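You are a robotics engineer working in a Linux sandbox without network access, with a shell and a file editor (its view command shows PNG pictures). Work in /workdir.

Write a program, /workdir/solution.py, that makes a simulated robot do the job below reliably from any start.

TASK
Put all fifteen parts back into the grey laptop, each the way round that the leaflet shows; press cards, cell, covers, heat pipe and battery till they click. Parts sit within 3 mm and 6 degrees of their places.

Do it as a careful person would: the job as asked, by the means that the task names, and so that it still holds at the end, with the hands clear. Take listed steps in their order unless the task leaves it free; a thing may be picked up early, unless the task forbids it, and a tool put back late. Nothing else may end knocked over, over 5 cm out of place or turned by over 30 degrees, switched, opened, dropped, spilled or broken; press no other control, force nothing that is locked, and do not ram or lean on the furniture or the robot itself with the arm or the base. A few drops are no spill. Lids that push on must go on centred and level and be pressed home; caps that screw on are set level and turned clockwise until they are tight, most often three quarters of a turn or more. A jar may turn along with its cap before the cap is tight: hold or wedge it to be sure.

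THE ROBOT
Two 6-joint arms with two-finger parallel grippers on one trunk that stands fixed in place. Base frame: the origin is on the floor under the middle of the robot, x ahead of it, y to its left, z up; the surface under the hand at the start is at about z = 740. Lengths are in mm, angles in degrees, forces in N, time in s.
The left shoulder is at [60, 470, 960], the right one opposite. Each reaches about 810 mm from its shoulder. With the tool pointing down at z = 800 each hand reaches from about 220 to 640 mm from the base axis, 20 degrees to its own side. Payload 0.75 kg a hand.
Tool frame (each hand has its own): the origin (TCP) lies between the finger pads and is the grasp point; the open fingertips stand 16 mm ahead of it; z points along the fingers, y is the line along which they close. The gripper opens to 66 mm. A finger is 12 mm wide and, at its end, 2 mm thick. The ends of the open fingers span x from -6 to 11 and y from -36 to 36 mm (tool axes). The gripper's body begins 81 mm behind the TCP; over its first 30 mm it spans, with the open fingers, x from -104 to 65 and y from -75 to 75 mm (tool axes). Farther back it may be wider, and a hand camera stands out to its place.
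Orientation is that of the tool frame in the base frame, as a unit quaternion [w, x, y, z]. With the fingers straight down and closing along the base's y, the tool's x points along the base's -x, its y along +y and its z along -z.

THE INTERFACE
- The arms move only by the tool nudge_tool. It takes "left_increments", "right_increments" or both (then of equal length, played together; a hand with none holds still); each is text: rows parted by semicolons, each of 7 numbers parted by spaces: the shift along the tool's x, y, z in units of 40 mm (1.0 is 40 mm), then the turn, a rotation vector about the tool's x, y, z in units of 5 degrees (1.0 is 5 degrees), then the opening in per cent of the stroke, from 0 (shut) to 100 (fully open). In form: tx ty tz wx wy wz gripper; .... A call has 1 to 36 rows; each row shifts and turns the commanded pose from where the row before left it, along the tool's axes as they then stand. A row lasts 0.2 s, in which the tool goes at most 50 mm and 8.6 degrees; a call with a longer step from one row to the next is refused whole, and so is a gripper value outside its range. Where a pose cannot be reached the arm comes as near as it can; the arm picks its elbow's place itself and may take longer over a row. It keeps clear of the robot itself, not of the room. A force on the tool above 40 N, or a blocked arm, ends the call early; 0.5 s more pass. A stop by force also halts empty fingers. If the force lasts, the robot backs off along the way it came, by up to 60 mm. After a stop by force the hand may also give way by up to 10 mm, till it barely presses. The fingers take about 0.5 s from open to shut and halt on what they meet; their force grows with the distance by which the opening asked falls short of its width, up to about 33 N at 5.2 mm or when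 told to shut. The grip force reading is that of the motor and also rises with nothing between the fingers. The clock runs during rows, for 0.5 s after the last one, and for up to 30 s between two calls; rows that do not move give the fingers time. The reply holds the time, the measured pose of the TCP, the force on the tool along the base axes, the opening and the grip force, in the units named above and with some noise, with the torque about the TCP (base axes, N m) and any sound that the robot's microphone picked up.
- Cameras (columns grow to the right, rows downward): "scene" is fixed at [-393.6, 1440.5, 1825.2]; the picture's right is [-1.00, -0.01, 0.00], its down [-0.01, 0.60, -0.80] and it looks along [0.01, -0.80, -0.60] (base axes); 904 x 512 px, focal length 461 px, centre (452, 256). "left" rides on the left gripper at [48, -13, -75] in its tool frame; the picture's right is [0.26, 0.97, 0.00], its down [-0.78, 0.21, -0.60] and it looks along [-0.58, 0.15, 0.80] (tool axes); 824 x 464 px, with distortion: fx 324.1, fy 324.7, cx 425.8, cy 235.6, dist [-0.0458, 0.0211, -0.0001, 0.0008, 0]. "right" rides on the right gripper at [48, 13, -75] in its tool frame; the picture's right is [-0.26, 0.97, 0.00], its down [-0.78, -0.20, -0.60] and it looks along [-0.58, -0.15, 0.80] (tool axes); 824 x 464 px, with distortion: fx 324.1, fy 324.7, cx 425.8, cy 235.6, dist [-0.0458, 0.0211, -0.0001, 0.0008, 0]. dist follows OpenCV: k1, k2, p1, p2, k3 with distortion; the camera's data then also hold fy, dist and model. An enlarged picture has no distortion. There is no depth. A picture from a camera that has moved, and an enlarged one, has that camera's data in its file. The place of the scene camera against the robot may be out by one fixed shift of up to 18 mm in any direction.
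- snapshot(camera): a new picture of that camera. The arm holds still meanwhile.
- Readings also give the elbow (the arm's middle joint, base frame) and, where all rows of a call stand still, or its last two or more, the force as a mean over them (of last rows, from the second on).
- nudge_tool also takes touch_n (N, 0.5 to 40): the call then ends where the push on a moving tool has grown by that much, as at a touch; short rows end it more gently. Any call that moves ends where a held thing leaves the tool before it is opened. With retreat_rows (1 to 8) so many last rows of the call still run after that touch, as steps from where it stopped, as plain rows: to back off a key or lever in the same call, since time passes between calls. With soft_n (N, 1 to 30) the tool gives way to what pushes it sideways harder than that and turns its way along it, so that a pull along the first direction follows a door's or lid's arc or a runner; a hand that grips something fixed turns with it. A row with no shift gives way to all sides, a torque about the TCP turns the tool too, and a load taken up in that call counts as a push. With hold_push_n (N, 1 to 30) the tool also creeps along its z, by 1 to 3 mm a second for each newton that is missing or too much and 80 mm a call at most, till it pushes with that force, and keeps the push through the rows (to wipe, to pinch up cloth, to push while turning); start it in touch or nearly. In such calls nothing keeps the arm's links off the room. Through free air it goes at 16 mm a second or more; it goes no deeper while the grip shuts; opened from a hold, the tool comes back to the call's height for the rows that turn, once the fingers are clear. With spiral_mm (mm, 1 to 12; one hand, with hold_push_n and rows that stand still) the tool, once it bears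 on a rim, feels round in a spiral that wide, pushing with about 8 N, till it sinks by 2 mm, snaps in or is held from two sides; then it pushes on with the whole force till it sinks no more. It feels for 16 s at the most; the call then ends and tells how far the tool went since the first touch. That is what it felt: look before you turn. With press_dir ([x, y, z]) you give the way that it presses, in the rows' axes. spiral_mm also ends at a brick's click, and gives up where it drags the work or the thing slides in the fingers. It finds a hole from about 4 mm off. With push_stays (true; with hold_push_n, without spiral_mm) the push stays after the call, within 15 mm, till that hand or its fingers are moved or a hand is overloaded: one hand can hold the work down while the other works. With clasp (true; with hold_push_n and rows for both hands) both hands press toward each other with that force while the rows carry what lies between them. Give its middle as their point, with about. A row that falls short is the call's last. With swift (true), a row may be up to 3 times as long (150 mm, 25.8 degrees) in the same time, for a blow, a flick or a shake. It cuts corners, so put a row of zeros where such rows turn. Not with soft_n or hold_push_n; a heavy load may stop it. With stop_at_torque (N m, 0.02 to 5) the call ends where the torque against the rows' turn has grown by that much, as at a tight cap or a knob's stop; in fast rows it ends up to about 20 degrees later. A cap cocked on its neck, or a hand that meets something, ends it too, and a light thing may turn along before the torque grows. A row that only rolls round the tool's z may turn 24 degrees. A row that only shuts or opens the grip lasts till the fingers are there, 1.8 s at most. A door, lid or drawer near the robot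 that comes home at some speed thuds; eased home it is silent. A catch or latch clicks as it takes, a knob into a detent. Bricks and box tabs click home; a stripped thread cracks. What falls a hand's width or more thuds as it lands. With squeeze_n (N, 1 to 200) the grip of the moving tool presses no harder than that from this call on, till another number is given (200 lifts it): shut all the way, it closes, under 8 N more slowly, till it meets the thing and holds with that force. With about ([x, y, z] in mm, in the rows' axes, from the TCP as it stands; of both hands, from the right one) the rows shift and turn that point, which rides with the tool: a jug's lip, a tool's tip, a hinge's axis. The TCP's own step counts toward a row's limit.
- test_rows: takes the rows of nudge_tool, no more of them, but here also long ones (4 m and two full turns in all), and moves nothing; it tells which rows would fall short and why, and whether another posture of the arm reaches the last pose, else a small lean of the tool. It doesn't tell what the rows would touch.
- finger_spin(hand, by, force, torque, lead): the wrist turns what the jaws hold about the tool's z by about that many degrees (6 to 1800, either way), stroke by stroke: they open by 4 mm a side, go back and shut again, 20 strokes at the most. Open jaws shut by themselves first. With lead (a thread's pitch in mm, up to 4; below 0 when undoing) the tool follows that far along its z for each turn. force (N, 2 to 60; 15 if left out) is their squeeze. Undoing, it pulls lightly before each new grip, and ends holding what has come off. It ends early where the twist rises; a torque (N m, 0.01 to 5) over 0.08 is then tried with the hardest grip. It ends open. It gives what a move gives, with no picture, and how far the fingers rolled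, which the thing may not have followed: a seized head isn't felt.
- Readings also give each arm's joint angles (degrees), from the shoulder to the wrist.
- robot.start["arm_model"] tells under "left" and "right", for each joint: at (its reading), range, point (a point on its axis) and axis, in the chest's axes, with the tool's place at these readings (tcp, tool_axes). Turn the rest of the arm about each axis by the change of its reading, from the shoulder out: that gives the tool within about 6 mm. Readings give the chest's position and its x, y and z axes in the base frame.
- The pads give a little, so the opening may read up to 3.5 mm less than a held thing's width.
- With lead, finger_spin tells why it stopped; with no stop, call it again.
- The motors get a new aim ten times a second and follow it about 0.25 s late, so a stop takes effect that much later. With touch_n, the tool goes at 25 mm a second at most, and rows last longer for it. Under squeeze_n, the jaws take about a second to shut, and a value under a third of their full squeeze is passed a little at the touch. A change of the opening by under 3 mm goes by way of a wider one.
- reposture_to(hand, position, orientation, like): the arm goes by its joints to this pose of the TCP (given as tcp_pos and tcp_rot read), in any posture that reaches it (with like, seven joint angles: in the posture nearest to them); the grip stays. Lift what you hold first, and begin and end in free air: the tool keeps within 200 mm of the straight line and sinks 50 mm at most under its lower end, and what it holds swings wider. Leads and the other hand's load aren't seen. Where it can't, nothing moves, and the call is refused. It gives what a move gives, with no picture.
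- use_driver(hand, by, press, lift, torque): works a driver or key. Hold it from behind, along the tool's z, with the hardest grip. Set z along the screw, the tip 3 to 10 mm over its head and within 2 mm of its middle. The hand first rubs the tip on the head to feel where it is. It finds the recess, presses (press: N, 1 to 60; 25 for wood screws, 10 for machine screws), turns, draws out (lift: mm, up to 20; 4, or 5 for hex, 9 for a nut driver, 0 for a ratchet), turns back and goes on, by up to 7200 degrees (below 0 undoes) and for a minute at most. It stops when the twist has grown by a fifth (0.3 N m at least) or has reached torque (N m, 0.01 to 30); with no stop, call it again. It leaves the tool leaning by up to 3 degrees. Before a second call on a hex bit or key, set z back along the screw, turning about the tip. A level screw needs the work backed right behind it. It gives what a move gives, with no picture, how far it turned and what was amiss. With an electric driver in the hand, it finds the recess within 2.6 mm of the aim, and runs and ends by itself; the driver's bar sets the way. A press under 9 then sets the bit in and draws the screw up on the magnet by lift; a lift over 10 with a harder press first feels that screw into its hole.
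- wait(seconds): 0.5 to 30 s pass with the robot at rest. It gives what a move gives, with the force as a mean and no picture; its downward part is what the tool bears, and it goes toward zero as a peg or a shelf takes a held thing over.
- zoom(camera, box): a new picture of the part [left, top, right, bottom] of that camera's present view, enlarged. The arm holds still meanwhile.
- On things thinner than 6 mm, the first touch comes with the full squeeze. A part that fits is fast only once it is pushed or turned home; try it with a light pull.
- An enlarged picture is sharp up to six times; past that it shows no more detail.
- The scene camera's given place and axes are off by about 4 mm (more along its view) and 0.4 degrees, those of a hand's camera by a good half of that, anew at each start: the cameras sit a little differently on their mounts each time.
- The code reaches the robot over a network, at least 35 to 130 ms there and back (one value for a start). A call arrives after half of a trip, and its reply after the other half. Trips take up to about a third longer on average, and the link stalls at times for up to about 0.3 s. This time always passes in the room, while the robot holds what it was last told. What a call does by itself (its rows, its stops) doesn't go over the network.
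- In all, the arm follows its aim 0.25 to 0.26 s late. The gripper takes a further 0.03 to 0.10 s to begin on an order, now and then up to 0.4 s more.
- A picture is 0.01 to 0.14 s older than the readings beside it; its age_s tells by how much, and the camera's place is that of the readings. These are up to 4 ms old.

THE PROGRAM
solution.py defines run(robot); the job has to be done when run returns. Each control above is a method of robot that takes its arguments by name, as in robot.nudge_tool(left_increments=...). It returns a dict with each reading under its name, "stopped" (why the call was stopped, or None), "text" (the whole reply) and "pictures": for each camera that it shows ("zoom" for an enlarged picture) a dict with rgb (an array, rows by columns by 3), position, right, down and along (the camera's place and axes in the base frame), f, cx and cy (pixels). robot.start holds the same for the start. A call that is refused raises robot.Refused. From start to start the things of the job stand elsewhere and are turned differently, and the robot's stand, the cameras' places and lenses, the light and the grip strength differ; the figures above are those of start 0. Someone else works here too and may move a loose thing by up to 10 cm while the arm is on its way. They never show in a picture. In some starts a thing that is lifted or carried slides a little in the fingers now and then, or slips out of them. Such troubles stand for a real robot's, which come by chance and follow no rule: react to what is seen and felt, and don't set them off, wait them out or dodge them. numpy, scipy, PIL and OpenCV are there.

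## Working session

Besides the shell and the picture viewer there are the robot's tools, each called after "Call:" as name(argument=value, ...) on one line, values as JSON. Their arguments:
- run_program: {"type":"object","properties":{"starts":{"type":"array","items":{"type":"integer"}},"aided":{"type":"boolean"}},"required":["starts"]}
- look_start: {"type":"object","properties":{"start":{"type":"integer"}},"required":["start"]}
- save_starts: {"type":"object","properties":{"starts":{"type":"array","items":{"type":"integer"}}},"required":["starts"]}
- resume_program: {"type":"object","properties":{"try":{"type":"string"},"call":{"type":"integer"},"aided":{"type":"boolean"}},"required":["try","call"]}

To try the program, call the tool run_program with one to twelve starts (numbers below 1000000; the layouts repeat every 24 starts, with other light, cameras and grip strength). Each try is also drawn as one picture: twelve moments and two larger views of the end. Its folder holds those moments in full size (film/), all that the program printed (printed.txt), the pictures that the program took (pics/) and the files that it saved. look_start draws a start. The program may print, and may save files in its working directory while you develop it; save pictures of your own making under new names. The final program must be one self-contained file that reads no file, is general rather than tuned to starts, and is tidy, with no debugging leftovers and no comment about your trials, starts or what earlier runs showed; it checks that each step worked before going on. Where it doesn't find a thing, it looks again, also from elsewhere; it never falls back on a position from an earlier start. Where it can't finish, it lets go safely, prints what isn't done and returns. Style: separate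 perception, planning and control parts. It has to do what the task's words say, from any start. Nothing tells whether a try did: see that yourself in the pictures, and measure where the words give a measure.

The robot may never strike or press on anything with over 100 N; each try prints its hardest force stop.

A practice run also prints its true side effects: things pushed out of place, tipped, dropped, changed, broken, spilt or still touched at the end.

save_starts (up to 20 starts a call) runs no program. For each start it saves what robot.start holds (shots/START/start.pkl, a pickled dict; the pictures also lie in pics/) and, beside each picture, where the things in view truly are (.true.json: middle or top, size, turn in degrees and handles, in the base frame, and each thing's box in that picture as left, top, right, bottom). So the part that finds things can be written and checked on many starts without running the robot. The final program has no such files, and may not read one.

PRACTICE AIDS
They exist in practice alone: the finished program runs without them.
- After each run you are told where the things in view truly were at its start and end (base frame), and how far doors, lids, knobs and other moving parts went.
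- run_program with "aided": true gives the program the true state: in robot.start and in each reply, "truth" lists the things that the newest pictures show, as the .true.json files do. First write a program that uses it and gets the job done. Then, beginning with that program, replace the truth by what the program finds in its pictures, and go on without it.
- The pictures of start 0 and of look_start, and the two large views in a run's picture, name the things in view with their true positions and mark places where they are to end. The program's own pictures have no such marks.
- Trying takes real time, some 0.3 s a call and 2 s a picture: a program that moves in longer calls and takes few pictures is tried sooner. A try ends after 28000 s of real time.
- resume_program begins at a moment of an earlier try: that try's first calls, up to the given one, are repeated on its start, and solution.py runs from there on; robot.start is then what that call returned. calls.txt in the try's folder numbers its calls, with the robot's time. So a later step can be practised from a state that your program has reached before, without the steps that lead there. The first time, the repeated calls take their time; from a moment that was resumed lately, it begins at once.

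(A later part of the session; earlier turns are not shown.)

Call:
run_program(starts=[48,49,50,51,52,53,54,55,56,61,62,71])

```text
start 48: the program ran to its end; ended at 639 s after 469 calls; force stops 0; side effects: none; picture: runs/018_start48/film.png
truly, at the start (base frame, mm): laptop touchpad middle [382.0, 434.0, 754.0], turned -91.0 degrees; laptop speaker middle [296.0, 396.0, 750.0], turned 62.0 degrees; laptop speaker middle [657.0, -291.0, 745.0], turned -160.0 degrees; cooling fan middle [700.0, 305.0, 744.0], turned 60.0 degrees; cooling fan middle [536.0, -216.0, 749.0], turned -114.0 degrees; green memory module middle [373.0, -243.0, 754.0], turned -85.0 degrees; green memory module middle [378.0, -347.0, 754.0], turned -89.0 degrees; black drive card middle [462.0, 435.0, 754.0], turned -89.0 degrees; white wireless card middle [527.0, 296.0, 754.0], turned -91.0 degrees; clock cell middle [528.0, 361.0, 754.0], turned -91.0 degrees; red port board middle [533.0, -288.0, 756.0], turned -84.0 degrees; copper heat pipe middle [266.0, -1.0, 754.0], turned -86.0 degrees; blue heat spreader middle [460.0, 322.0, 754.0], turned -93.0 degrees; perforated shield middle [268.0, -264.0, 749.0], turned 80.0 degrees; slim battery middle [306.0, 293.0, 749.0], turned 164.0 degrees; pipe rest middle [272.0, -1.0, 747.0], turned -86.0 degrees
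truly, at the end (base frame, mm): laptop touchpad middle [375.0, 31.0, 751.0], turned -90.0 degrees; laptop speaker middle [373.0, 166.0, 754.0], turned 90.0 degrees; laptop speaker middle [373.0, -106.0, 754.0], turned 90.0 degrees; cooling fan middle [510.0, 151.0, 753.0], turned -90.0 degrees; cooling fan middle [511.0, -90.0, 753.0], turned -91.0 degrees; black drive card middle [429.0, 134.0, 755.0], turned -90.0 degrees; white wireless card middle [429.0, -16.0, 755.0], turned -91.0 degrees; clock cell middle [429.0, 44.0, 755.0], turned -21.0 degrees; red port board middle [435.0, -111.0, 758.0], turned -90.0 degrees; copper heat pipe middle [529.0, 30.0, 755.0], turned -90.0 degrees; blue heat spreader middle [429.0, 138.0, 760.0], turned -90.0 degrees; perforated shield middle [473.0, 30.0, 755.0], turned -90.0 degrees; slim battery middle [375.0, 30.0, 759.0], turned -90.0 degrees; wide parts board middle [416.0, 378.0, 746.0], turned -91.0 degrees; narrow parts board middle [408.0, -294.0, 746.0], turned -87.0 degrees; touchpad bracket middle [365.0, -830.0, 756.0], turned -92.0 degrees
639 all fifteen parts are fitted

start 49: the program ran to its end; ended at 757 s after 520 calls; force stops 0; side effects: none; picture: runs/018_start49/film.png
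truly, at the start (base frame, mm): laptop touchpad middle [415.0, 360.0, 754.0], turned -90.0 degrees; laptop speaker middle [490.0, 493.0, 745.0], turned 114.0 degrees; laptop speaker middle [507.0, -519.0, 745.0], turned -114.0 degrees; cooling fan middle [698.0, 292.0, 744.0], turned -64.0 degrees; cooling fan middle [606.0, -256.0, 749.0], turned 176.0 degrees; green memory module middle [426.0, -272.0, 754.0], turned -89.0 degrees; green memory module middle [424.0, -376.0, 754.0], turned -93.0 degrees; black drive card middle [495.0, 363.0, 754.0], turned -88.0 degrees; white wireless card middle [562.0, 225.0, 754.0], turned -90.0 degrees; clock cell middle [562.0, 290.0, 754.0], turned -90.0 degrees; red port board middle [582.0, -328.0, 756.0], turned -88.0 degrees; copper heat pipe middle [311.0, -5.0, 754.0], turned -91.0 degrees; blue heat spreader middle [495.0, 250.0, 754.0], turned -92.0 degrees; perforated shield middle [299.0, -367.0, 749.0], turned 72.0 degrees; slim battery middle [343.0, 212.0, 749.0], turned -9.0 degrees; wide parts board middle [450.0, 305.0, 746.0], turned -90.0 degrees
truly, at the end (base frame, mm): laptop touchpad middle [425.0, -20.0, 751.0], turned -90.0 degrees; laptop speaker middle [423.0, 116.0, 754.0], turned 90.0 degrees; laptop speaker middle [423.0, -156.0, 754.0], turned 90.0 degrees; cooling fan middle [561.0, 100.0, 753.0], turned -90.0 degrees; black drive card middle [479.0, 84.0, 755.0], turned -90.0 degrees; white wireless card middle [479.0, -66.0, 755.0], turned -90.0 degrees; clock cell middle [479.0, -6.0, 755.0], turned 157.0 degrees; red port board middle [485.0, -161.0, 758.0], turned -91.0 degrees; copper heat pipe middle [579.0, -20.0, 755.0], turned -91.0 degrees; blue heat spreader middle [479.0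, 88.0, 760.0], turned -90.0 degrees; perforated shield middle [523.0, -20.0, 755.0], turned -90.0 degrees; slim battery middle [425.0, -20.0, 759.0], turned -90.0 degrees; folded blue t-shirt middle [475.0, 793.0, 769.0], turned -89.0 degrees; narrow parts board middle [457.0, -325.0, 746.0], turned -91.0 degrees; folded grey t-shirt middle [471.0, 783.0, 749.0], turned -91.0 degrees; wide parts board middle [450.0, 305.0, 746.0], turned -90.0 degrees
757 all fifteen parts are fitted

start 50: the program ran to its end; ended at 769 s after 521 calls; force stops 0; side effects: none; picture: runs/018_start50/film.png
truly, at the start (base frame, mm): laptop touchpad middle [457.0, 340.0, 754.0], turned -91.0 degrees; laptop speaker middle [702.0, 227.0, 745.0], turned -92.0 degrees; laptop speaker middle [511.0, -511.0, 748.0], turned -98.0 degrees; cooling fan middle [432.0, 239.0, 749.0], turned -166.0 degrees; cooling fan middle [672.0, -315.0, 749.0], turned -47.0 degrees; green memory module middle [477.0, -342.0, 754.0], turned -86.0 degrees; green memory module middle [479.0, -446.0, 754.0], turned -90.0 degrees; black drive card middle [537.0, 341.0, 754.0], turned -89.0 degrees; white wireless card middle [600.0, 202.0, 754.0], turned -91.0 degrees; clock cell middle [602.0, 267.0, 754.0], turned -91.0 degrees; red port board middle [635.0, -390.0, 756.0], turned -85.0 degrees; copper heat pipe middle [357.0, -25.0, 754.0], turned -98.0 degrees; blue heat spreader middle [534.0, 228.0, 754.0], turned -93.0 degrees; perforated shield middle [387.0, -489.0, 749.0], turned -114.0 degrees; slim battery middle [339.0, 302.0, 749.0], turned 77.0 degrees; wide parts board middle [490.0, 284.0, 746.0], turned -91.0 degrees
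truly, at the end (base frame, mm): laptop touchpad middle [450.0, -64.0, 751.0], turned -90.0 degrees; laptop speaker middle [447.0, 71.0, 754.0], turned -89.0 degrees; laptop speaker middle [449.0, -201.0, 754.0], turned -90.0 degrees; cooling fan middle [585.0, 57.0, 753.0], turned -90.0 degrees; black drive card middle [503.0, 40.0, 755.0], turned -90.0 degrees; white wireless card middle [504.0, -110.0, 755.0], turned -90.0 degrees; clock cell middle [504.0, -50.0, 755.0], turned -101.0 degrees; copper heat pipe middle [604.0, -63.0, 755.0], turned -90.0 degrees; blue heat spreader middle [503.0, 44.0, 760.0], turned -90.0 degrees; perforated shield middle [548.0, -64.0, 755.0], turned 90.0 degrees; slim battery middle [450.0, -64.0, 759.0], turned -90.0 degrees; narrow parts board middle [510.0, -393.0, 746.0], turned -88.0 degrees; folded blue t-shirt middle [525.0, 743.0, 769.0], turned -89.0 degrees; folded grey t-shirt middle [521.0, 733.0, 749.0], turned -91.0 degrees; wide parts board middle [490.0, 284.0, 746.0], turned -91.0 degrees
455 wireless card: stopped in row 4 (left hand): the held thing left the tool; the commanded pose is now the measu
769 all fifteen parts are fitted

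start 51: the program ran to its end; ended at 672 s after 485 calls; force stops 0; side effects: none; picture: runs/018_start51/film.png
truly, at the start (base frame, mm): laptop touchpad middle [415.0, 360.0, 754.0], turned -90.0 degrees; laptop speaker middle [497.0, 478.0, 745.0], turned 63.0 degrees; laptop speaker middle [672.0, -364.0, 745.0], turned 13.0 degrees; cooling fan middle [675.0, 238.0, 744.0], turned -108.0 degrees; cooling fan middle [640.0, -267.0, 747.0], turned 75.0 degrees; green memory module middle [417.0, -263.0, 754.0], turned -88.0 degrees; green memory module middle [417.0, -367.0, 754.0], turned -92.0 degrees; black drive card middle [495.0, 363.0, 754.0], turned -88.0 degrees; white wireless card middle [562.0, 225.0, 754.0], turned -90.0 degrees; clock cell middle [562.0, 290.0, 754.0], turned -90.0 degrees; red port board middle [574.0, -315.0, 756.0], turned -87.0 degrees; copper heat pipe middle [309.0, -13.0, 754.0], turned -98.0 degrees; blue heat spreader middle [495.0, 250.0, 754.0], turned -92.0 degrees; perforated shield middle [344.0, -315.0, 749.0], turned -89.0 degrees; slim battery middle [296.0, 347.0, 749.0], turned -103.0 degrees; pipe rest middle [315.0, -14.0, 747.0], turned -98.0 degrees
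truly, at the end (base frame, mm): laptop touchpad middle [426.0, -20.0, 751.0], turned -90.0 degrees; laptop speaker middle [424.0, 116.0, 754.0], turned 90.0 degrees; laptop speaker middle [423.0, -156.0, 754.0], turned 90.0 degrees; cooling fan middle [562.0, 100.0, 753.0], turned -90.0 degrees; cooling fan middle [561.0, -140.0, 753.0], turned -90.0 degrees; black drive card middle [480.0, 84.0, 755.0], turned -90.0 degrees; white wireless card middle [480.0, -66.0, 755.0], turned -90.0 degrees; clock cell middle [480.0, -6.0, 755.0], turned -105.0 degrees; red port board middle [486.0, -161.0, 758.0], turned -90.0 degrees; copper heat pipe middle [580.0, -21.0, 755.0], turned -91.0 degrees; blue heat spreader middle [480.0, 88.0, 760.0], turned -90.0 degrees; perforated shield middle [524.0, -20.0, 755.0], turned 90.0 degrees; slim battery middle [426.0, -20.0, 759.0], turned -90.0 degrees; folded blue t-shirt middle [475.0, 793.0, 769.0], turned -89.0 degrees; narrow parts board middle [449.0, -315.0, 746.0], turned -90.0 degrees; wide parts board middle [450.0, 305.0, 746.0], turned -90.0 degrees
672 all fifteen parts are fitted

start 52: the program ran to its end; ended at 941 s after 657 calls; force stops 0; side effects: none; picture: runs/018_start52/film.png
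truly, at the start (base frame, mm): laptop touchpad middle [495.0, 434.0, 754.0], turned -88.0 degrees; laptop speaker middle [744.0, 447.0, 745.0], turned 139.0 degrees; laptop speaker middle [650.0, -430.0, 750.0], turned 73.0 degrees; cooling fan middle [511.0, 285.0, 749.0], turned -25.0 degrees; cooling fan middle [639.0, -326.0, 749.0], turned -176.0 degrees; green memory module middle [577.0, -279.0, 754.0], turned -84.0 degrees; green memory module middle [585.0, -383.0, 754.0], turned -88.0 degrees; black drive card middle [575.0, 440.0, 754.0], turned -86.0 degrees; white wireless card middle [647.0, 305.0, 754.0], turned -88.0 degrees; clock cell middle [644.0, 370.0, 754.0], turned -88.0 degrees; red port board middle [737.0, -319.0, 756.0], turned -83.0 degrees; copper heat pipe middle [406.0, 33.0, 754.0], turned -96.0 degrees; blue heat spreader middle [579.0, 327.0, 754.0], turned -90.0 degrees; perforated shield middle [468.0, -413.0, 749.0], turned 64.0 degrees; slim battery middle [412.0, 375.0, 749.0], turned -88.0 degrees; touchpad bracket middle [515.0, -830.0, 756.0], turned -92.0 degrees
truly, at the end (base frame, mm): laptop touchpad middle [497.0, 59.0, 751.0], turned -90.0 degrees; laptop speaker middle [497.0, 195.0, 754.0], turned 90.0 degrees; laptop speaker middle [494.0, -76.0, 754.0], turned 89.0 degrees; cooling fan middle [634.0, 178.0, 753.0], turned -91.0 degrees; cooling fan middle [632.0, -63.0, 753.0], turned -91.0 degrees; black drive card middle [552.0, 163.0, 755.0], turned -91.0 degrees; white wireless card middle [551.0, 13.0, 755.0], turned -91.0 degrees; clock cell middle [551.0, 73.0, 755.0], turned -39.0 degrees; red port board middle [556.0, -82.0, 758.0], turned -91.0 degrees; copper heat pipe middle [651.0, 58.0,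 755.0], turned -90.0 degrees; blue heat spreader middle [552.0, 167.0, 760.0], turned -91.0 degrees; perforated shield middle [595.0, 58.0, 755.0], turned 90.0 degrees; slim battery middle [497.0, 59.0, 759.0], turned -91.0 degrees; wide parts board middle [532.0, 380.0, 746.0], turned -88.0 degrees; touchpad bracket middle [515.0, -830.0, 756.0], turned -92.0 degrees; folded blue t-shirt middle [575.0, 843.0, 769.0], turned -89.0 degrees
941 all fifteen parts are fitted

start 53: the program ran to its end; ended at 781 s after 527 calls; force stops 0; side effects: none; picture: runs/018_start53/film.png
truly, at the start (base frame, mm): laptop touchpad middle [473.0, 365.0, 754.0], turned -90.0 degrees; laptop speaker middle [754.0, 303.0, 745.0], turned -106.0 degrees; laptop speaker middle [558.0, -441.0, 750.0], turned -28.0 degrees; cooling fan middle [472.0, 245.0, 749.0], turned -86.0 degrees; cooling fan middle [584.0, -355.0, 749.0], turned 19.0 degrees; green memory module middle [505.0, -281.0, 754.0], turned -92.0 degrees; green memory module middle [498.0, -385.0, 754.0], turned -96.0 degrees; black drive card middle [553.0, 367.0, 754.0], turned -88.0 degrees; white wireless card middle [619.0, 229.0, 754.0], turned -90.0 degrees; clock cell middle [620.0, 294.0, 754.0], turned -90.0 degrees; red port board middle [658.0, -345.0, 756.0], turned -91.0 degrees; copper heat pipe middle [354.0, 29.0, 754.0], turned -90.0 degrees; blue heat spreader middle [552.0, 254.0, 754.0], turned -92.0 degrees; perforated shield middle [418.0, -362.0, 749.0], turned -101.0 degrees; slim battery middle [378.0, 365.0, 749.0], turned -95.0 degrees; wide parts board middle [508.0, 309.0, 746.0], turned -90.0 degrees
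truly, at the end (base frame, mm): laptop touchpad middle [449.0, -45.0, 751.0], turned -89.0 degrees; laptop speaker middle [445.0, 91.0, 754.0], turned -89.0 degrees; laptop speaker middle [449.0, -181.0, 754.0], turned -90.0 degrees; cooling fan middle [583.0, 77.0, 753.0], turned -89.0 degrees; cooling fan middle [586.0, -164.0, 753.0], turned -89.0 degrees; black drive card middle [502.0, 60.0, 755.0], turned -89.0 degrees; white wireless card middle [504.0, -90.0, 755.0], turned -89.0 degrees; clock cell middle [503.0, -30.0, 755.0], turned -127.0 degrees; red port board middle [511.0, -185.0, 758.0], turned -89.0 degrees; copper heat pipe middle [603.0, -43.0, 755.0], turned -90.0 degrees; blue heat spreader middle [502.0, 64.0, 760.0], turned -90.0 degrees; perforated shield middle [547.0, -44.0, 755.0], turned -89.0 degrees; slim battery middle [449.0, -45.0, 759.0], turned -89.0 degrees; wide parts board middle [508.0, 309.0, 746.0], turned -90.0 degrees; folded blue t-shirt middle [525.0, 793.0, 769.0], turned -89.0 degrees; narrow parts board middle [533.0, -335.0, 746.0], turned -94.0 degrees
780 all fifteen parts are fitted

start 54: the program ran to its end; ended at 732 s after 536 calls; force stops 0; side effects: none; picture: runs/018_start54/film.png
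truly, at the start (base frame, mm): laptop touchpad middle [362.0, 455.0, 754.0], turned -90.0 degrees; laptop speaker middle [628.0, 299.0, 745.0], turned -130.0 degrees; laptop speaker middle [588.0, -140.0, 745.0], turned -41.0 degrees; cooling fan middle [379.0, 299.0, 749.0], turned 101.0 degrees; cooling fan middle [483.0, -179.0, 749.0], turned 105.0 degrees; green memory module middle [344.0, -230.0, 754.0], turned -86.0 degrees; green memory module middle [348.0, -334.0, 754.0], turned -90.0 degrees; black drive card middle [442.0, 457.0, 754.0], turned -88.0 degrees; white wireless card middle [508.0, 319.0, 754.0], turned -90.0 degrees; clock cell middle [509.0, 384.0, 754.0], turned -90.0 degrees; red port board middle [503.0, -275.0, 756.0], turned -85.0 degrees; copper heat pipe middle [263.0, 45.0, 754.0], turned -91.0 degrees; blue heat spreader middle [441.0, 344.0, 754.0], turned -92.0 degrees; perforated shield middle [369.0, -429.0, 747.0], turned -16.0 degrees; slim battery middle [255.0, 354.0, 749.0], turned 96.0 degrees; touchpad bracket middle [365.0, -780.0, 756.0], turned -92.0 degrees
truly, at the end (base frame, mm): laptop touchpad middle [375.0, 80.0, 751.0], turned -90.0 degrees; laptop speaker middle [373.0, 216.0, 754.0], turned 90.0 degrees; laptop speaker middle [372.0, -57.0, 754.0], turned -90.0 degrees; cooling fan middle [510.0, 200.0, 753.0], turned -90.0 degrees; cooling fan middle [511.0, -40.0, 753.0], turned -90.0 degrees; black drive card middle [429.0, 184.0, 755.0], turned -90.0 degrees; white wireless card middle [429.0, 34.0, 755.0], turned -89.0 degrees; clock cell middle [429.0, 94.0, 755.0], turned 74.0 degrees; red port board middle [435.0, -61.0, 758.0], turned -90.0 degrees; copper heat pipe middle [529.0, 80.0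, 755.0], turned -90.0 degrees; blue heat spreader middle [429.0, 188.0, 760.0], turned -90.0 degrees; perforated shield middle [473.0, 80.0, 755.0], turned -90.0 degrees; slim battery middle [375.0, 80.0, 759.0], turned -90.0 degrees; wide parts board middle [397.0, 399.0, 746.0], turned -90.0 degrees; green touchpad middle [455.0, -780.0, 754.0], turned -87.0 degrees; touchpad bracket middle [365.0, -780.0, 756.0], turned -92.0 degrees
732 all fifteen parts are fitted

start 55: the program ran to its end; ended at 710 s after 500 calls; force stops 1, the hardest at 40 N; side effects: none; picture: runs/018_start55/film.png
truly, at the start (base frame, mm): laptop touchpad middle [404.0, 529.0, 754.0], turned -95.0 degrees; laptop speaker middle [613.0, 540.0, 749.0], turned 107.0 degrees; laptop speaker middle [473.0, -200.0, 750.0], turned -176.0 degrees; cooling fan middle [596.0, 355.0, 748.0], turned -130.0 degrees; cooling fan middle [415.0, -342.0, 744.0], turned 75.0 degrees; green memory module middle [368.0, -133.0, 754.0], turned -88.0 degrees; green memory module middle [368.0, -237.0, 754.0], turned -92.0 degrees; black drive card middle [484.0, 525.0, 754.0], turned -93.0 degrees; white wireless card middle [538.0, 381.0, 754.0], turned -95.0 degrees; clock cell middle [544.0, 446.0, 754.0], turned -95.0 degrees; red port board middle [525.0, -185.0, 756.0], turned -87.0 degrees; copper heat pipe middle [267.0, 139.0, 754.0], turned -97.0 degrees; blue heat spreader middle [474.0, 412.0, 754.0], turned -97.0 degrees; perforated shield middle [273.0, -155.0, 749.0], turned -64.0 degrees; slim battery middle [314.0, 482.0, 749.0], turned -95.0 degrees; pipe rest middle [273.0, 138.0, 747.0], turned -97.0 degrees
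truly, at the end (base frame, mm): laptop touchpad middle [375.0, 129.0, 751.0], turned -90.0 degrees; laptop speaker middle [373.0, 266.0, 754.0], turned -90.0 degrees; laptop speaker middle [373.0, -7.0, 754.0], turned 90.0 degrees; cooling fan middle [511.0, 250.0, 753.0], turned -90.0 degrees; cooling fan middle [511.0, 10.0, 753.0], turned -90.0 degrees; green memory module middle [473.0, 169.0, 755.0], turned -91.0 degrees; black drive card middle [429.0, 234.0, 755.0], turned -90.0 degrees; white wireless card middle [429.0, 84.0, 755.0], turned -90.0 degrees; clock cell middle [429.0, 144.0, 755.0], turned -27.0 degrees; red port board middle [435.0, -11.0, 758.0], turned -90.0 degrees; copper heat pipe middle [529.0, 130.0, 755.0], turned -90.0 degrees; blue heat spreader middle [429.0, 238.0, 760.0], turned 90.0 degrees; perforated shield middle [473.0, 130.0, 755.0], turned -90.0 degrees; slim battery middle [375.0, 130.0, 759.0], turned -90.0 degrees; wide parts board middle [434.0, 471.0, 746.0], turned -95.0 degrees; green touchpad middle [455.0, -730.0, 754.0], turned -87.0 degrees
534 shield: row 3 (row 3: the arm would meet the robot's body; short by 4.0 mm and 0.0 degrees)
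586 shield: stopped in row 1 (left hand): the force on the tool passed its limit at 40 N (the readings are from af
710 all fifteen parts are fitted

start 56: the program ran to its end; ended at 644 s after 456 calls; force stops 0; side effects: none; picture: runs/018_start56/film.png
truly, at the start (base frame, mm): laptop touchpad middle [436.0, 409.0, 754.0], turned -88.0 degrees; laptop speaker middle [686.0, 184.0, 745.0], turned -88.0 degrees; laptop speaker middle [401.0, -494.0, 745.0], turned -73.0 degrees; cooling fan middle [312.0, 217.0, 748.0], turned 106.0 degrees; cooling fan middle [475.0, -248.0, 749.0], turned 88.0 degrees; green memory module middle [417.0, -287.0, 754.0], turned -89.0 degrees; green memory module middle [415.0, -391.0, 754.0], turned -93.0 degrees; black drive card middle [516.0, 415.0, 754.0], turned -86.0 degrees; white wireless card middle [588.0, 280.0, 754.0], turned -88.0 degrees; clock cell middle [585.0, 345.0, 754.0], turned -88.0 degrees; red port board middle [573.0, -341.0, 756.0], turned -88.0 degrees; copper heat pipe middle [312.0, -64.0, 754.0], turned -84.0 degrees; blue heat spreader middle [520.0, 303.0, 754.0], turned -90.0 degrees; perforated shield middle [306.0, -311.0, 749.0], turned -114.0 degrees; slim battery middle [330.0, 429.0, 749.0], turned 79.0 degrees; pipe rest middle [318.0, -63.0, 747.0], turned -84.0 degrees
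truly, at the end (base frame, mm): laptop touchpad middle [424.0, -20.0, 751.0], turned -89.0 degrees; laptop speaker middle [421.0, 117.0, 754.0], turned -90.0 degrees; laptop speaker middle [422.0, -156.0, 754.0], turned -90.0 degrees; cooling fan middle [560.0, 100.0, 753.0], turned -90.0 degrees; cooling fan middle [561.0, -139.0, 753.0], turned -90.0 degrees; black drive card middle [478.0, 84.0, 755.0], turned -90.0 degrees; white wireless card middle [478.0, -66.0, 755.0], turned -90.0 degrees; clock cell middle [478.0, -6.0, 755.0], turned -97.0 degrees; red port board middle [485.0, -161.0, 758.0], turned -90.0 degrees; copper heat pipe middle [578.0, -19.0, 755.0], turned -90.0 degrees; blue heat spreader middle [478.0, 88.0, 760.0], turned 90.0 degrees; perforated shield middle [522.0, -19.0, 755.0], turned 90.0 degrees; slim battery middle [424.0, -20.0, 759.0], turned -90.0 degrees; wide parts board middle [473.0, 356.0, 746.0], turned -88.0 degrees; narrow parts board middle [448.0, -339.0, 746.0], turned -91.0 degrees; folded blue t-shirt middle [475.0, 793.0, 769.0], turned -89.0 degrees
644 all fifteen parts are fitted

start 61: the program ran to its end; ended at 857 s after 596 calls; force stops 0; side effects: none; picture: runs/018_start61/film.png
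truly, at the start (base frame, mm): laptop touchpad middle [453.0, 506.0, 754.0], turned -90.0 degrees; laptop speaker middle [637.0, 632.0, 745.0], turned 19.0 degrees; laptop speaker middle [558.0, -276.0, 750.0], turned 158.0 degrees; cooling fan middle [448.0, 409.0, 749.0], turned 168.0 degrees; cooling fan middle [662.0, -313.0, 749.0], turned -86.0 degrees; green memory module middle [516.0, -140.0, 754.0], turned -92.0 degrees; green memory module middle [508.0, -244.0, 754.0], turned -96.0 degrees; black drive card middle [533.0, 509.0, 754.0], turned -88.0 degrees; white wireless card middle [599.0, 370.0, 754.0], turned -90.0 degrees; clock cell middle [599.0, 435.0, 754.0], turned -90.0 degrees; red port board middle [668.0, -204.0, 756.0], turned -91.0 degrees; copper heat pipe middle [349.0, 117.0, 754.0], turned -93.0 degrees; blue heat spreader middle [532.0, 396.0, 754.0], turned -92.0 degrees; perforated shield middle [435.0, -155.0, 749.0], turned 97.0 degrees; slim battery middle [346.0, 431.0, 749.0], turned 106.0 degrees; pipe rest middle [355.0, 116.0, 747.0], turned -93.0 degrees
truly, at the end (base frame, mm): laptop touchpad middle [451.0, 155.0, 751.0], turned -91.0 degrees; laptop speaker middle [450.0, 291.0, 754.0], turned -91.0 degrees; laptop speaker middle [446.0, 18.0, 754.0], turned 89.0 degrees; cooling fan middle [588.0, 273.0, 753.0], turned -91.0 degrees; cooling fan middle [585.0, 33.0, 753.0], turned -91.0 degrees; black drive card middle [506.0, 258.0, 755.0], turned -91.0 degrees; white wireless card middle [504.0, 108.0, 755.0], turned -91.0 degrees; clock cell middle [505.0, 168.0, 755.0], turned -106.0 degrees; red port board middle [508.0, 13.0, 758.0], turned -91.0 degrees; copper heat pipe middle [605.0, 152.0, 755.0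], turned -90.0 degrees; blue heat spreader middle [506.0, 262.0, 760.0], turned -91.0 degrees; perforated shield middle [549.0, 153.0, 755.0], turned 89.0 degrees; slim battery middle [451.0, 155.0, 759.0], turned -91.0 degrees; wide parts board middle [488.0, 451.0, 746.0], turned -90.0 degrees; touchpad bracket middle [465.0, -730.0, 756.0], turned -92.0 degrees; parts board middle [510.0, -730.0, 746.0], turned -90.0 degrees
99 drawing the laptop nearer: stopped in row 5 (left hand): the held thing left the tool; the commanded pose is n
476 memory module: the fingers missed the memory module
666 shield: the fingers missed the shield
857 all fifteen parts are fitted

start 62: the program ran to its end; ended at 732 s after 498 calls; force stops 0; side effects: none; picture: runs/018_start62/film.png
truly, at the start (base frame, mm): laptop touchpad middle [465.0, 360.0, 754.0], turned -90.0 degrees; laptop speaker middle [587.0, 471.0, 745.0], turned -85.0 degrees; laptop speaker middle [478.0, -497.0, 748.0], turned -144.0 degrees; cooling fan middle [664.0, 236.0, 749.0], turned 2.0 degrees; cooling fan middle [582.0, -460.0, 749.0], turned 179.0 degrees; green memory module middle [489.0, -314.0, 754.0], turned -91.0 degrees; green memory module middle [484.0, -418.0, 754.0], turned -95.0 degrees; black drive card middle [545.0, 363.0, 754.0], turned -88.0 degrees; white wireless card middle [612.0, 225.0, 754.0], turned -90.0 degrees; clock cell middle [612.0, 290.0, 754.0], turned -90.0 degrees; red port board middle [643.0, -374.0, 756.0], turned -90.0 degrees; copper heat pipe middle [355.0, -36.0, 754.0], turned -95.0 degrees; blue heat spreader middle [545.0, 250.0, 754.0], turned -92.0 degrees; perforated shield middle [364.0, -290.0, 749.0], turned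 -75.0 degrees; slim battery middle [344.0, 263.0, 749.0], turned -89.0 degrees; wide parts board middle [500.0, 305.0, 746.0], turned -90.0 degrees
truly, at the end (base frame, mm): laptop touchpad middle [449.0, -45.0, 751.0], turned -90.0 degrees; laptop speaker middle [446.0, 91.0, 754.0], turned 90.0 degrees; laptop speaker middle [448.0, -182.0, 754.0], turned 90.0 degrees; cooling fan middle [584.0, 76.0, 753.0], turned -90.0 degrees; cooling fan middle [586.0, -165.0, 753.0], turned -90.0 degrees; black drive card middle [502.0, 59.0, 755.0], turned -90.0 degrees; white wireless card middle [504.0, -91.0, 755.0], turned -89.0 degrees; clock cell middle [503.0, -31.0, 755.0], turned -103.0 degrees; red port board middle [510.0, -186.0, 758.0], turned -90.0 degrees; copper heat pipe middle [603.0, -44.0, 755.0], turned -90.0 degrees; blue heat spreader middle [502.0, 63.0, 760.0], turned -89.0 degrees; perforated shield middle [547.0, -45.0, 755.0], turned 90.0 degrees; slim battery middle [449.0, -45.0, 759.0], turned -90.0 degrees; narrow parts board middle [518.0, -368.0, 746.0], turned -93.0 degrees; wide parts board middle [500.0, 305.0, 746.0], turned -90.0 degrees; folded blue t-shirt middle [525.0, 793.0, 769.0], turned -89.0 degrees
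732 all fifteen parts are fitted

start 71: the program ran to its end; ended at 773 s after 523 calls; force stops 0; side effects: none; picture: runs/018_start71/film.png
truly, at the start (base frame, mm): laptop touchpad middle [469.0, 406.0, 754.0], turned -89.0 degrees; laptop speaker middle [764.0, 440.0, 745.0], turned -12.0 degrees; laptop speaker middle [350.0, -207.0, 750.0], turned 94.0 degrees; cooling fan middle [432.0, 281.0, 749.0], turned -93.0 degrees; cooling fan middle [753.0, -311.0, 744.0], turned -29.0 degrees; green memory module middle [459.0, -224.0, 754.0], turned -86.0 degrees; green memory module middle [462.0, -328.0, 754.0], turned -90.0 degrees; black drive card middle [549.0, 410.0, 754.0], turned -87.0 degrees; white wireless card middle [618.0, 272.0, 754.0], turned -89.0 degrees; clock cell middle [617.0, 337.0, 754.0], turned -89.0 degrees; red port board middle [617.0, -271.0, 756.0], turned -85.0 degrees; copper heat pipe middle [366.0, 33.0, 754.0], turned -89.0 degrees; blue heat spreader middle [550.0, 297.0, 754.0], turned -91.0 degrees; perforated shield middle [363.0, -354.0, 749.0], turned -42.0 degrees; slim battery middle [336.0, 394.0, 749.0], turned -85.0 degrees; pipe rest middle [372.0, 33.0, 747.0], turned -89.0 degrees
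truly, at the end (base frame, mm): laptop touchpad middle [449.0, 55.0, 751.0], turned -91.0 degrees; laptop speaker middle [449.0, 192.0, 754.0], turned -91.0 degrees; cooling fan middle [587.0, 173.0, 753.0], turned -91.0 degrees; black drive card middle [505.0, 158.0, 755.0], turned -91.0 degrees; white wireless card middle [503.0, 8.0, 755.0], turned -91.0 degrees; clock cell middle [504.0, 68.0, 755.0], turned -92.0 degrees; copper heat pipe middle [604.0, 53.0, 755.0], turned -90.0 degrees; blue heat spreader middle [505.0, 162.0, 760.0], turned -91.0 degrees; perforated shield middle [548.0, 54.0, 755.0], turned 89.0 degrees; slim battery middle [450.0, 55.0, 759.0], turned -91.0 degrees; wide parts board middle [505.0, 351.0, 746.0], turned -89.0 degrees; narrow parts board middle [492.0, -275.0, 746.0], turned -88.0 degrees; touchpad bracket middle [465.0, -830.0, 756.0], turned -92.0 degrees; folded blue t-shirt middle [525.0, 843.0, 769.0], turned -89.0 degrees; folded grey t-shirt middle [521.0, 833.0, 749.0], turned -91.0 degrees; parts board middle [510.0, -830.0, 746.0], turned -90.0 degrees
273 fan: the fan is no longer where it was
773 all fifteen parts are fitted
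```

```bash
cd /workdir && grep -h '!!' runs/018_*/notes.txt | cut -c1-200 | head -40; ls runs/018_start48; cat src/00_head.py src/10_models.py
```

```text
 638.9 #469 !! all fifteen parts are fitted
 756.9 #520 !! all fifteen parts are fitted
 454.9 #294 !! wireless card: stopped in row 4 (left hand): the held thing left the tool; the commanded pose is now the measured one
 769.3 #521 !! all fifteen parts are fitted
 672.3 #485 !! all fifteen parts are fitted
 940.6 #657 !! all fifteen parts are fitted
 780.5 #527 !! all fifteen parts are fitted
 732.1 #536 !! all fifteen parts are fitted
 534.1 #377 !! shield: row 3 (row 3: the arm would meet the robot's body; short by 4.0 mm and 0.0 degrees)
 586.2 #406 !! shield: stopped in row 1 (left hand): the force on the tool passed its limit at 40 N (the readings are from after the stop); the commanded pose is now the measured one
 709.6 #500 !! all fifteen parts are fitted
 643.6 #456 !! all fifteen parts are fitted
  99.3 #39 !! drawing the laptop nearer: stopped in row 5 (left hand): the held thing left the tool; the commanded pose is now the measured one
 476.4 #300 !! memory module: the fingers missed the memory module
 665.7 #455 !! shield: the fingers missed the shield
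 857.0 #596 !! all fifteen parts are fitted
 731.8 #498 !! all fifteen parts are fitted
 272.7 #148 !! fan: the fan is no longer where it was
 772.8 #523 !! all fifteen parts are fitted
calls.txt
film
film.png
log.pkl
notes.txt
pics
printed.txt
solution.py
"""Refit the fifteen parts of an opened laptop with a two-armed robot.

Layout: geometry, models, perception, planning, control, the job.
Lengths are in mm and angles in degrees. A pose is a 4x4 matrix; a_b maps frame b into frame a.
"""
import contextlib
import functools
import itertools
import math
from dataclasses import dataclass, replace

import cv2
import numpy as np
import scipy.fft
from scipy.optimize import least_squares
from scipy.spatial.transform import Rotation
from scipy.stats import qmc


class Trouble(Exception):
    """A step did not work out."""


# ---------------------------------------------------------------- geometry

def pose(position=(0, 0, 0), rotation=None):
    matrix = np.eye(4)
    matrix[:3, 3] = position
    if rotation is not None:
        matrix[:3, :3] = rotation
    return matrix


def shift(x=0.0, y=0.0, z=0.0):
    return pose((x, y, z))


def turn(x=0.0, y=0.0, z=0.0):
    """The pose that turns by the rotation vector (x, y, z)."""
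    return pose(rotation=Rotation.from_rotvec([x, y, z], degrees=True).as_matrix())


def inv(a):
    return pose(-a[:3, :3].T @ a[:3, 3], a[:3, :3].T)


def apply(a, points):
    return np.asarray(points, float) @ a[:3, :3].T + a[:3, 3]


def apply_each(poses, points):
    """The points as moved by one pose, or by each of many."""
    return points @ poses[..., :3, :3].swapaxes(-1, -2) + poses[..., None, :3, 3]


def rotvec(a):
    return Rotation.from_matrix(a[:3, :3]).as_rotvec(degrees=True)


def yaw_of(a):
    return np.degrees(np.arctan2(a[1, 0] - a[0, 1], a[0, 0] + a[1, 1]))


def tilt_of(a):
    return np.degrees(np.arccos(np.clip(a[2, 2], -1, 1)))


def levelled(a):
    return shift(*a[:3, 3]) @ turn(z=yaw_of(a))


def wrap(angle, period=360.0):
    return (angle + period / 2) % period - period / 2


def norm(vector):
    return float(np.linalg.norm(vector))


# ---------------------------------------------------------------- models

BLACK, GREY, PALE, WHITE = (44, 44, 46), (120, 122, 125), (178, 178, 174), (215, 215, 218)
GOLD, ORANGE, RED, COPPER = (180, 155, 75), (205, 135, 48), (168, 58, 54), (182, 116, 74)
GREEN, DARK_GREEN, BLUE, NAVY = (56, 106, 71), (48, 77, 58), (35, 72, 124), (48, 78, 130)


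@dataclass
class Prism:
    """An upright piece of one colour with a convex, anticlockwise outline."""
    outline: np.ndarray
    low: float
    high: float
    colour: tuple
    border: str = 'edge'    # or 'line' for a thin pale line round it, or None if it is not to be traced

    def corners(self):
        return np.vstack([np.c_[self.outline, np.full(len(self.outline), z)] for z in (self.high, self.low)])

    def moved(self, by):
        outline = apply(levelled(by), np.c_[self.outline, np.zeros(len(self.outline))])[:, :2]
        return Prism(outline, self.low + by[2, 3], self.high + by[2, 3], self.colour, self.border)


def block(x0, x1, y0, y1, low, high, colour, border='edge'):
    (x0, x1), (y0, y1) = sorted((x0, x1)), sorted((y0, y1))
    return Prism(np.array([[x0, y0], [x1, y0], [x1, y1], [x0, y1]], float), low, high, colour, border)


def disc(x, y, radius, low, high, colour, border='edge'):
    angles = np.linspace(0, 2 * np.pi, int(8 + 2 * radius), endpoint=False)
    return Prism(np.c_[x + radius * np.cos(angles), y + radius * np.sin(angles)], low, high, colour, border)


def strip(line, width, low, high, colour):
    """The prisms of a band that follows a line of points."""
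    line = np.array(line, float)
    steps = np.diff(line, axis=0)
    normals = steps[:, ::-1] * [-1, 1] / np.linalg.norm(steps, axis=1, keepdims=True)
    before, after = np.vstack([normals[:1], normals]), np.vstack([normals, normals[-1:]])
    out = width / 2 * (before + after) / (1 + (before * after).sum(1, keepdims=True))
    return [Prism(np.array([line[k] - out[k], line[k + 1] - out[k + 1], line[k + 1] + out[k + 1], line[k] + out[k]]),
                  low, high, colour) for k in range(len(steps))]


@dataclass
class Hold:
    """Two opposite sides by which a part can be gripped."""
    width: float
    span: float             # how far from their middle
    height: float           # of the fingertips over the part's foot
    heading: float = 0.0    # the direction in which the sides run
    middle: tuple = (0.0, 0.0)
    cost: float = 0.0


@dataclass(eq=False)
class Model:
    """A thing's shape in its own frame: x to the right and y away as it lies in the laptop, z up from its foot."""
    name: str
    size: tuple
    prisms: list
    holds: tuple = ()
    period: float = 360.0    # the turn after which it looks the same; 0 if it is round
    repeat: tuple = ()       # the step by which a pattern on it repeats

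    @property
    def radius(self):
        return math.hypot(*self.size[:2]) / 2


TOUCHPAD = Model('touchpad', (96, 54, 4), [
    block(-48, 48, -27, 27, 0, 2.4, DARK_GREEN), block(-28.6, 28.6, -21.5, 21.5, 2.4, 2.41, DARK_GREEN, 'line'),
    block(-11.2, 11.2, 14.8, 20, 2.4, 3.8, WHITE), block(-9.05, 9.05, 20, 27, 2.4, 3.7, ORANGE),
    block(-38.8, -30.45, -4.15, 4.15, 2.4, 3.2, BLACK)], [Hold(54, 28, -0.8)])
SPEAKER = Model('speaker', (24, 62, 10), [
    block(-11.8, 11.8, -31, 31, 0, 9.6, BLACK), block(-8.05, 8.05, -17.2, 17.2, 9.6, 10.6, GREY),
    *[disc(0, y, 4.25, 9.6, 10.7, (70, 108, 185)) for y in (-25.3, 25.3)]],
    [Hold(24, 12, 4, 90), Hold(62, 0, 4, cost=4)], 180)
FAN = Model('fan', (54, 54, 9), [
    Prism(np.array([[-20, -27], [20, -27], [25, -25], [27, -20], [27, 27], [-27, 27], [-27, -20], [-25, -25]], float),
          0, 8.8, BLACK),
    block(-25.15, 25.15, 21.5, 26.6, 8.8, 9, ORANGE), disc(0, -2.05, 19.45, 9, 9.1, BLACK, 'line'),
    disc(0, -2.05, 9, 9.1, 9.2, (185, 198, 208))], [Hold(54, 0, 4), Hold(54, 0, 4, 90)])
MEMORY = Model('memory module', (70, 30, 4), [
    block(-35, 35, -15, 15, 0, 2.4, GREEN), block(-34.3, 34.3, 11.2, 15, 2.4, 2.5, GOLD),
    block(-31.2, -21.15, -11, 7.1, 2.4, 3.6, BLACK), block(-18.1, -8.05, -11, 7.1, 2.4, 3.6, BLACK),
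    block(-4, 32.25, -11.05, 7, 3.8, 3.9, WHITE)], [Hold(30, 20, -1)])
PORT_BOARD = Model('port board', (44, 30, 8), [
    block(-22, 22, -15, 15, 0, 2.4, RED), block(-16.65, -7.65, -4.5, 4.5, 2.4, 3.4, BLACK),
    *[block(6.5, 21.4, s * 1.05, s * 13.95, 2.4, 8.1, (150, 150, 148)) for s in (-1, 1)]],
    [Hold(30, 6, -1), Hold(44, 0, -1, 90)])
WIRELESS = Model('wireless card', (30, 22, 4), [
    block(-15, 15, -11, 11, 0, 2.4, (190, 186, 172)), block(-12.25, 8.3, -9.3, 9.3, 2.4, 4.2, WHITE),
    block(11.15, 15, -10.1, 10.1, 2.4, 2.5, (182, 170, 125))], [Hold(22, 0, -1), Hold(30, 0, -1, 90)])
CELL = Model('clock cell', (20, 20, 3.2), [disc(0, 0, 10, 0, 3.2, (140, 141, 142))], [Hold(20, 0, -1)], 0)
DRIVE = Model('drive card', (80, 22, 4), [
    block(-40, 40, -11, 11, 0, 2.4, BLACK), block(-37.05, 15.2, -9.6, 9.6, 3.9, 4, WHITE),
    block(36.5, 40, -10.3, 10.3, 2.4, 2.5, GOLD)], [Hold(22, 10, -1, middle=(-4, 0))])
SHIELD = Model('shield', (160, 40, 8), [
    block(-80, 80, -20, 20, 0, 8, PALE),
    *[disc(6.4 * k, y, 0.9, 8, 8.01, BLACK) for k in range(-11, 12) for y in (-10, 0, 10)]],
    [Hold(40, 50, 3)], 180, (6.4, 0))
SPREADER = Model('heat spreader', (66, 22, 5), [
    block(-33, 33, -11, 11, 0, 5, (10, 35, 80)),
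    *[block(-33, 33, y - 1, y + 1, 5, 5.01, BLUE) for y in (-10, -5, 0, 5, 10)]], [Hold(22, 10, 0)], 180, (0, 5))
PIPE_LINE = [(30.2, 0), (40.2, 3), (66.7, 24), (77.7, 27.6), (146, 27.6)]
HEAT_PIPE = Model('heat pipe', (293, 52, 10), [
    block(-22, 22, -18, 18, 0, 3, COPPER),
    *strip([(-x, y) for x, y in PIPE_LINE[::-1]] + PIPE_LINE, 9.7, 4.6, 8.2, COPPER)], [Hold(36, 6, -0.8), Hold(10, 26, 4, cost=1)])
BATTERY = Model('battery', (196, 56, 9), [
    block(-98.4, 98.4, -28, 28, 0, 8.8, BLACK), block(-15.15, 15.15, 18.7, 27.8, 8.8, 9.3, RED),
    block(35.55, 89.65, -21.7, 9.25, 8.8, 8.9, (195, 197, 198))], [Hold(56, 0, 3)])

FLOOR, PAD = -2.3, 1.95
LAPTOP = Model('laptop', (340, 241, 20), [
    block(-165, 165, -112, 112, FLOOR, FLOOR, (190, 190, 200), None),
    block(-167.1, 167.1, -32.7, 34.5, FLOOR, 0, NAVY), block(-86.6, 86.6, 30, 109.3, FLOOR, 0, NAVY),
    block(-48, 48, -97, -43, FLOOR, FLOOR + 0.1, (62, 62, 64)), block(-15, 15, -39.7, -33.7, FLOOR, 3.6, RED),
    block(-15, 15, 64, 90, 0, 0.5, (55, 135, 85)), block(-8.1, 8.1, 71.3, 82.6, 0.5, 1.1, (160, 162, 168)),
    block(-143, -66.6, -21.65, -9.7, 0, PAD, BLACK), block(-71.1, -66.75, -21.4, -9.9, PAD, PAD + 0.1, GOLD),
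    block(33.3, 59.4, -21.65, -9.7, 0, PAD, BLACK), block(54.8, 59.1, -21.4, -9.9, PAD, PAD + 0.1, GOLD),
    disc(-14.1, -15.6, 8.15, 0, PAD, BLACK), block(122, 162, -19.6, 0.5, 0, PAD, BLACK),
    *[prism for s in (-1, 1) for prism in (
        disc(s * 121, 64.85, 18.9, FLOOR, FLOOR + 0.1, BLACK),
        block(s * 129, s * 145, -92, -52, FLOOR, FLOOR + 0.1, BLACK),
        block(s * 62.4, s * 96.9, -92.2, -45.9, FLOOR, 2.4, GREY),
        block(s * 6.35, s * 72.3, 18.65, 38.7, 0, PAD, BLACK),
        block(s * 9.1, s * 69.5, 38.7, 42.7, PAD, PAD + 0.1, GOLD))]],
    [Hold(4, 20, -0.5, middle=(x, -116.5)) for x in (-95, 95)])

LAPTOP_RIM = [block(-170, 170, s * 114.5, s * 119, FLOOR, 11, GREY) for s in (-1, 1)] + [
    block(s * 165, s * 170, -120, 120, FLOOR, 11, GREY) for s in (-1, 1)]
# The room to leave for the pen cup and the calendar that stand behind the laptop.
NEIGHBOURS = [block(-440, -315, 300, 420, 0, 150, GREY),
              Prism(np.array([[323, 322], [461, 285], [492, 400], [354, 437]]), 0, 160, GREY)]


@dataclass(eq=False)
class Bay:
    """A part's place in the laptop."""
    model: Model
    seat: np.ndarray        # the pose of the part there, in the laptop's frame
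    guides: list            # the posts that stand round it
    clicks: bool = True     # whether a catch takes the part


def corner_guides(x, y, half_x, half_y, length, top):
    return [block(x + a * (half_x - length), x + a * (half_x + 3), y + b * (half_y - length), y + b * (half_y + 3),
                  FLOOR, top, GREY) for a in (-1, 1) for b in (-1, 1)]


def cornered_bay(model, x, y, z, length, top, clicks=True):
    return Bay(model, shift(x, y, z), corner_guides(x, y, model.size[0] / 2, model.size[1] / 2, length, top), clicks)


BAYS = [    # in the leaflet's order
    cornered_bay(SPEAKER, -137, -72.4, FLOOR, 6, 1.6, False), cornered_bay(SPEAKER, 137, -72.4, FLOOR, 6, 1.6, False),
    cornered_bay(TOUCHPAD, 0, -70, FLOOR, 6, 1.6, False),
    cornered_bay(FAN, -121, 66.7, FLOOR, 13.5, 1.6, False), cornered_bay(FAN, 121, 66.7, FLOOR, 13.5, 1.6, False),
    cornered_bay(MEMORY, -39.3, 28.7, PAD, 4, 4.3), cornered_bay(MEMORY, 39.3, 28.7, PAD, 4, 4.3),
    cornered_bay(PORT_BOARD, 142, -9.6, PAD, 3.5, 4.3),
    cornered_bay(WIRELESS, 46.35, -15.7, PAD, 3.5, 4.3),
    Bay(CELL, shift(-14.1, -15.6, PAD), corner_guides(-14.1, -15.6, 8.5, 6, 1, 4.3)),
    cornered_bay(DRIVE, -104.7, -15.7, PAD, 3.5, 4.3),
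    cornered_bay(SHIELD, 0, 28.7, 0, 6, 4),
    Bay(SPREADER, shift(-108.7, -15.7, 6.7), corner_guides(-108.7, -15.7, 25, 12, 2, 9)),
    Bay(HEAT_PIPE, shift(0, 77, PAD), corner_guides(0, 77, 22, 18, 6, 4.5)),
    cornered_bay(BATTERY, 0, -70, 2.6, 9, 6.3)]

STROKE = 66.0
# One finger as two convex pieces, in the tool's frame with the gripper shut.
FINGER_BLADE = np.array([[9.1, 0, 15.1], [9.1, 1.55, 15.3], [-0.9, 0, 15.1], [-0.9, 1.4, 15.3], [20.9, 4.9, -40.7],
                         [20.6, 23, -38.7], [-29.8, 7.4, -75], [-29, 24, -75], [20, 24, -75], [20, 8, -75]])
FINGER_ROOT = np.array([[x, y, z] for y in (6, 22.5) for x, z in
                        ((21, -41), (26.6, -45), (32.6, -51), (35, -59), (32.6, -67), (27.6, -77), (8, -77))])


def finger_pieces(gap, pieces=(FINGER_BLADE, FINGER_ROOT)):
    return [(piece + [0, gap / 2, 0]) * [1, side, 1] for piece in pieces for side in (-1, 1)]
```

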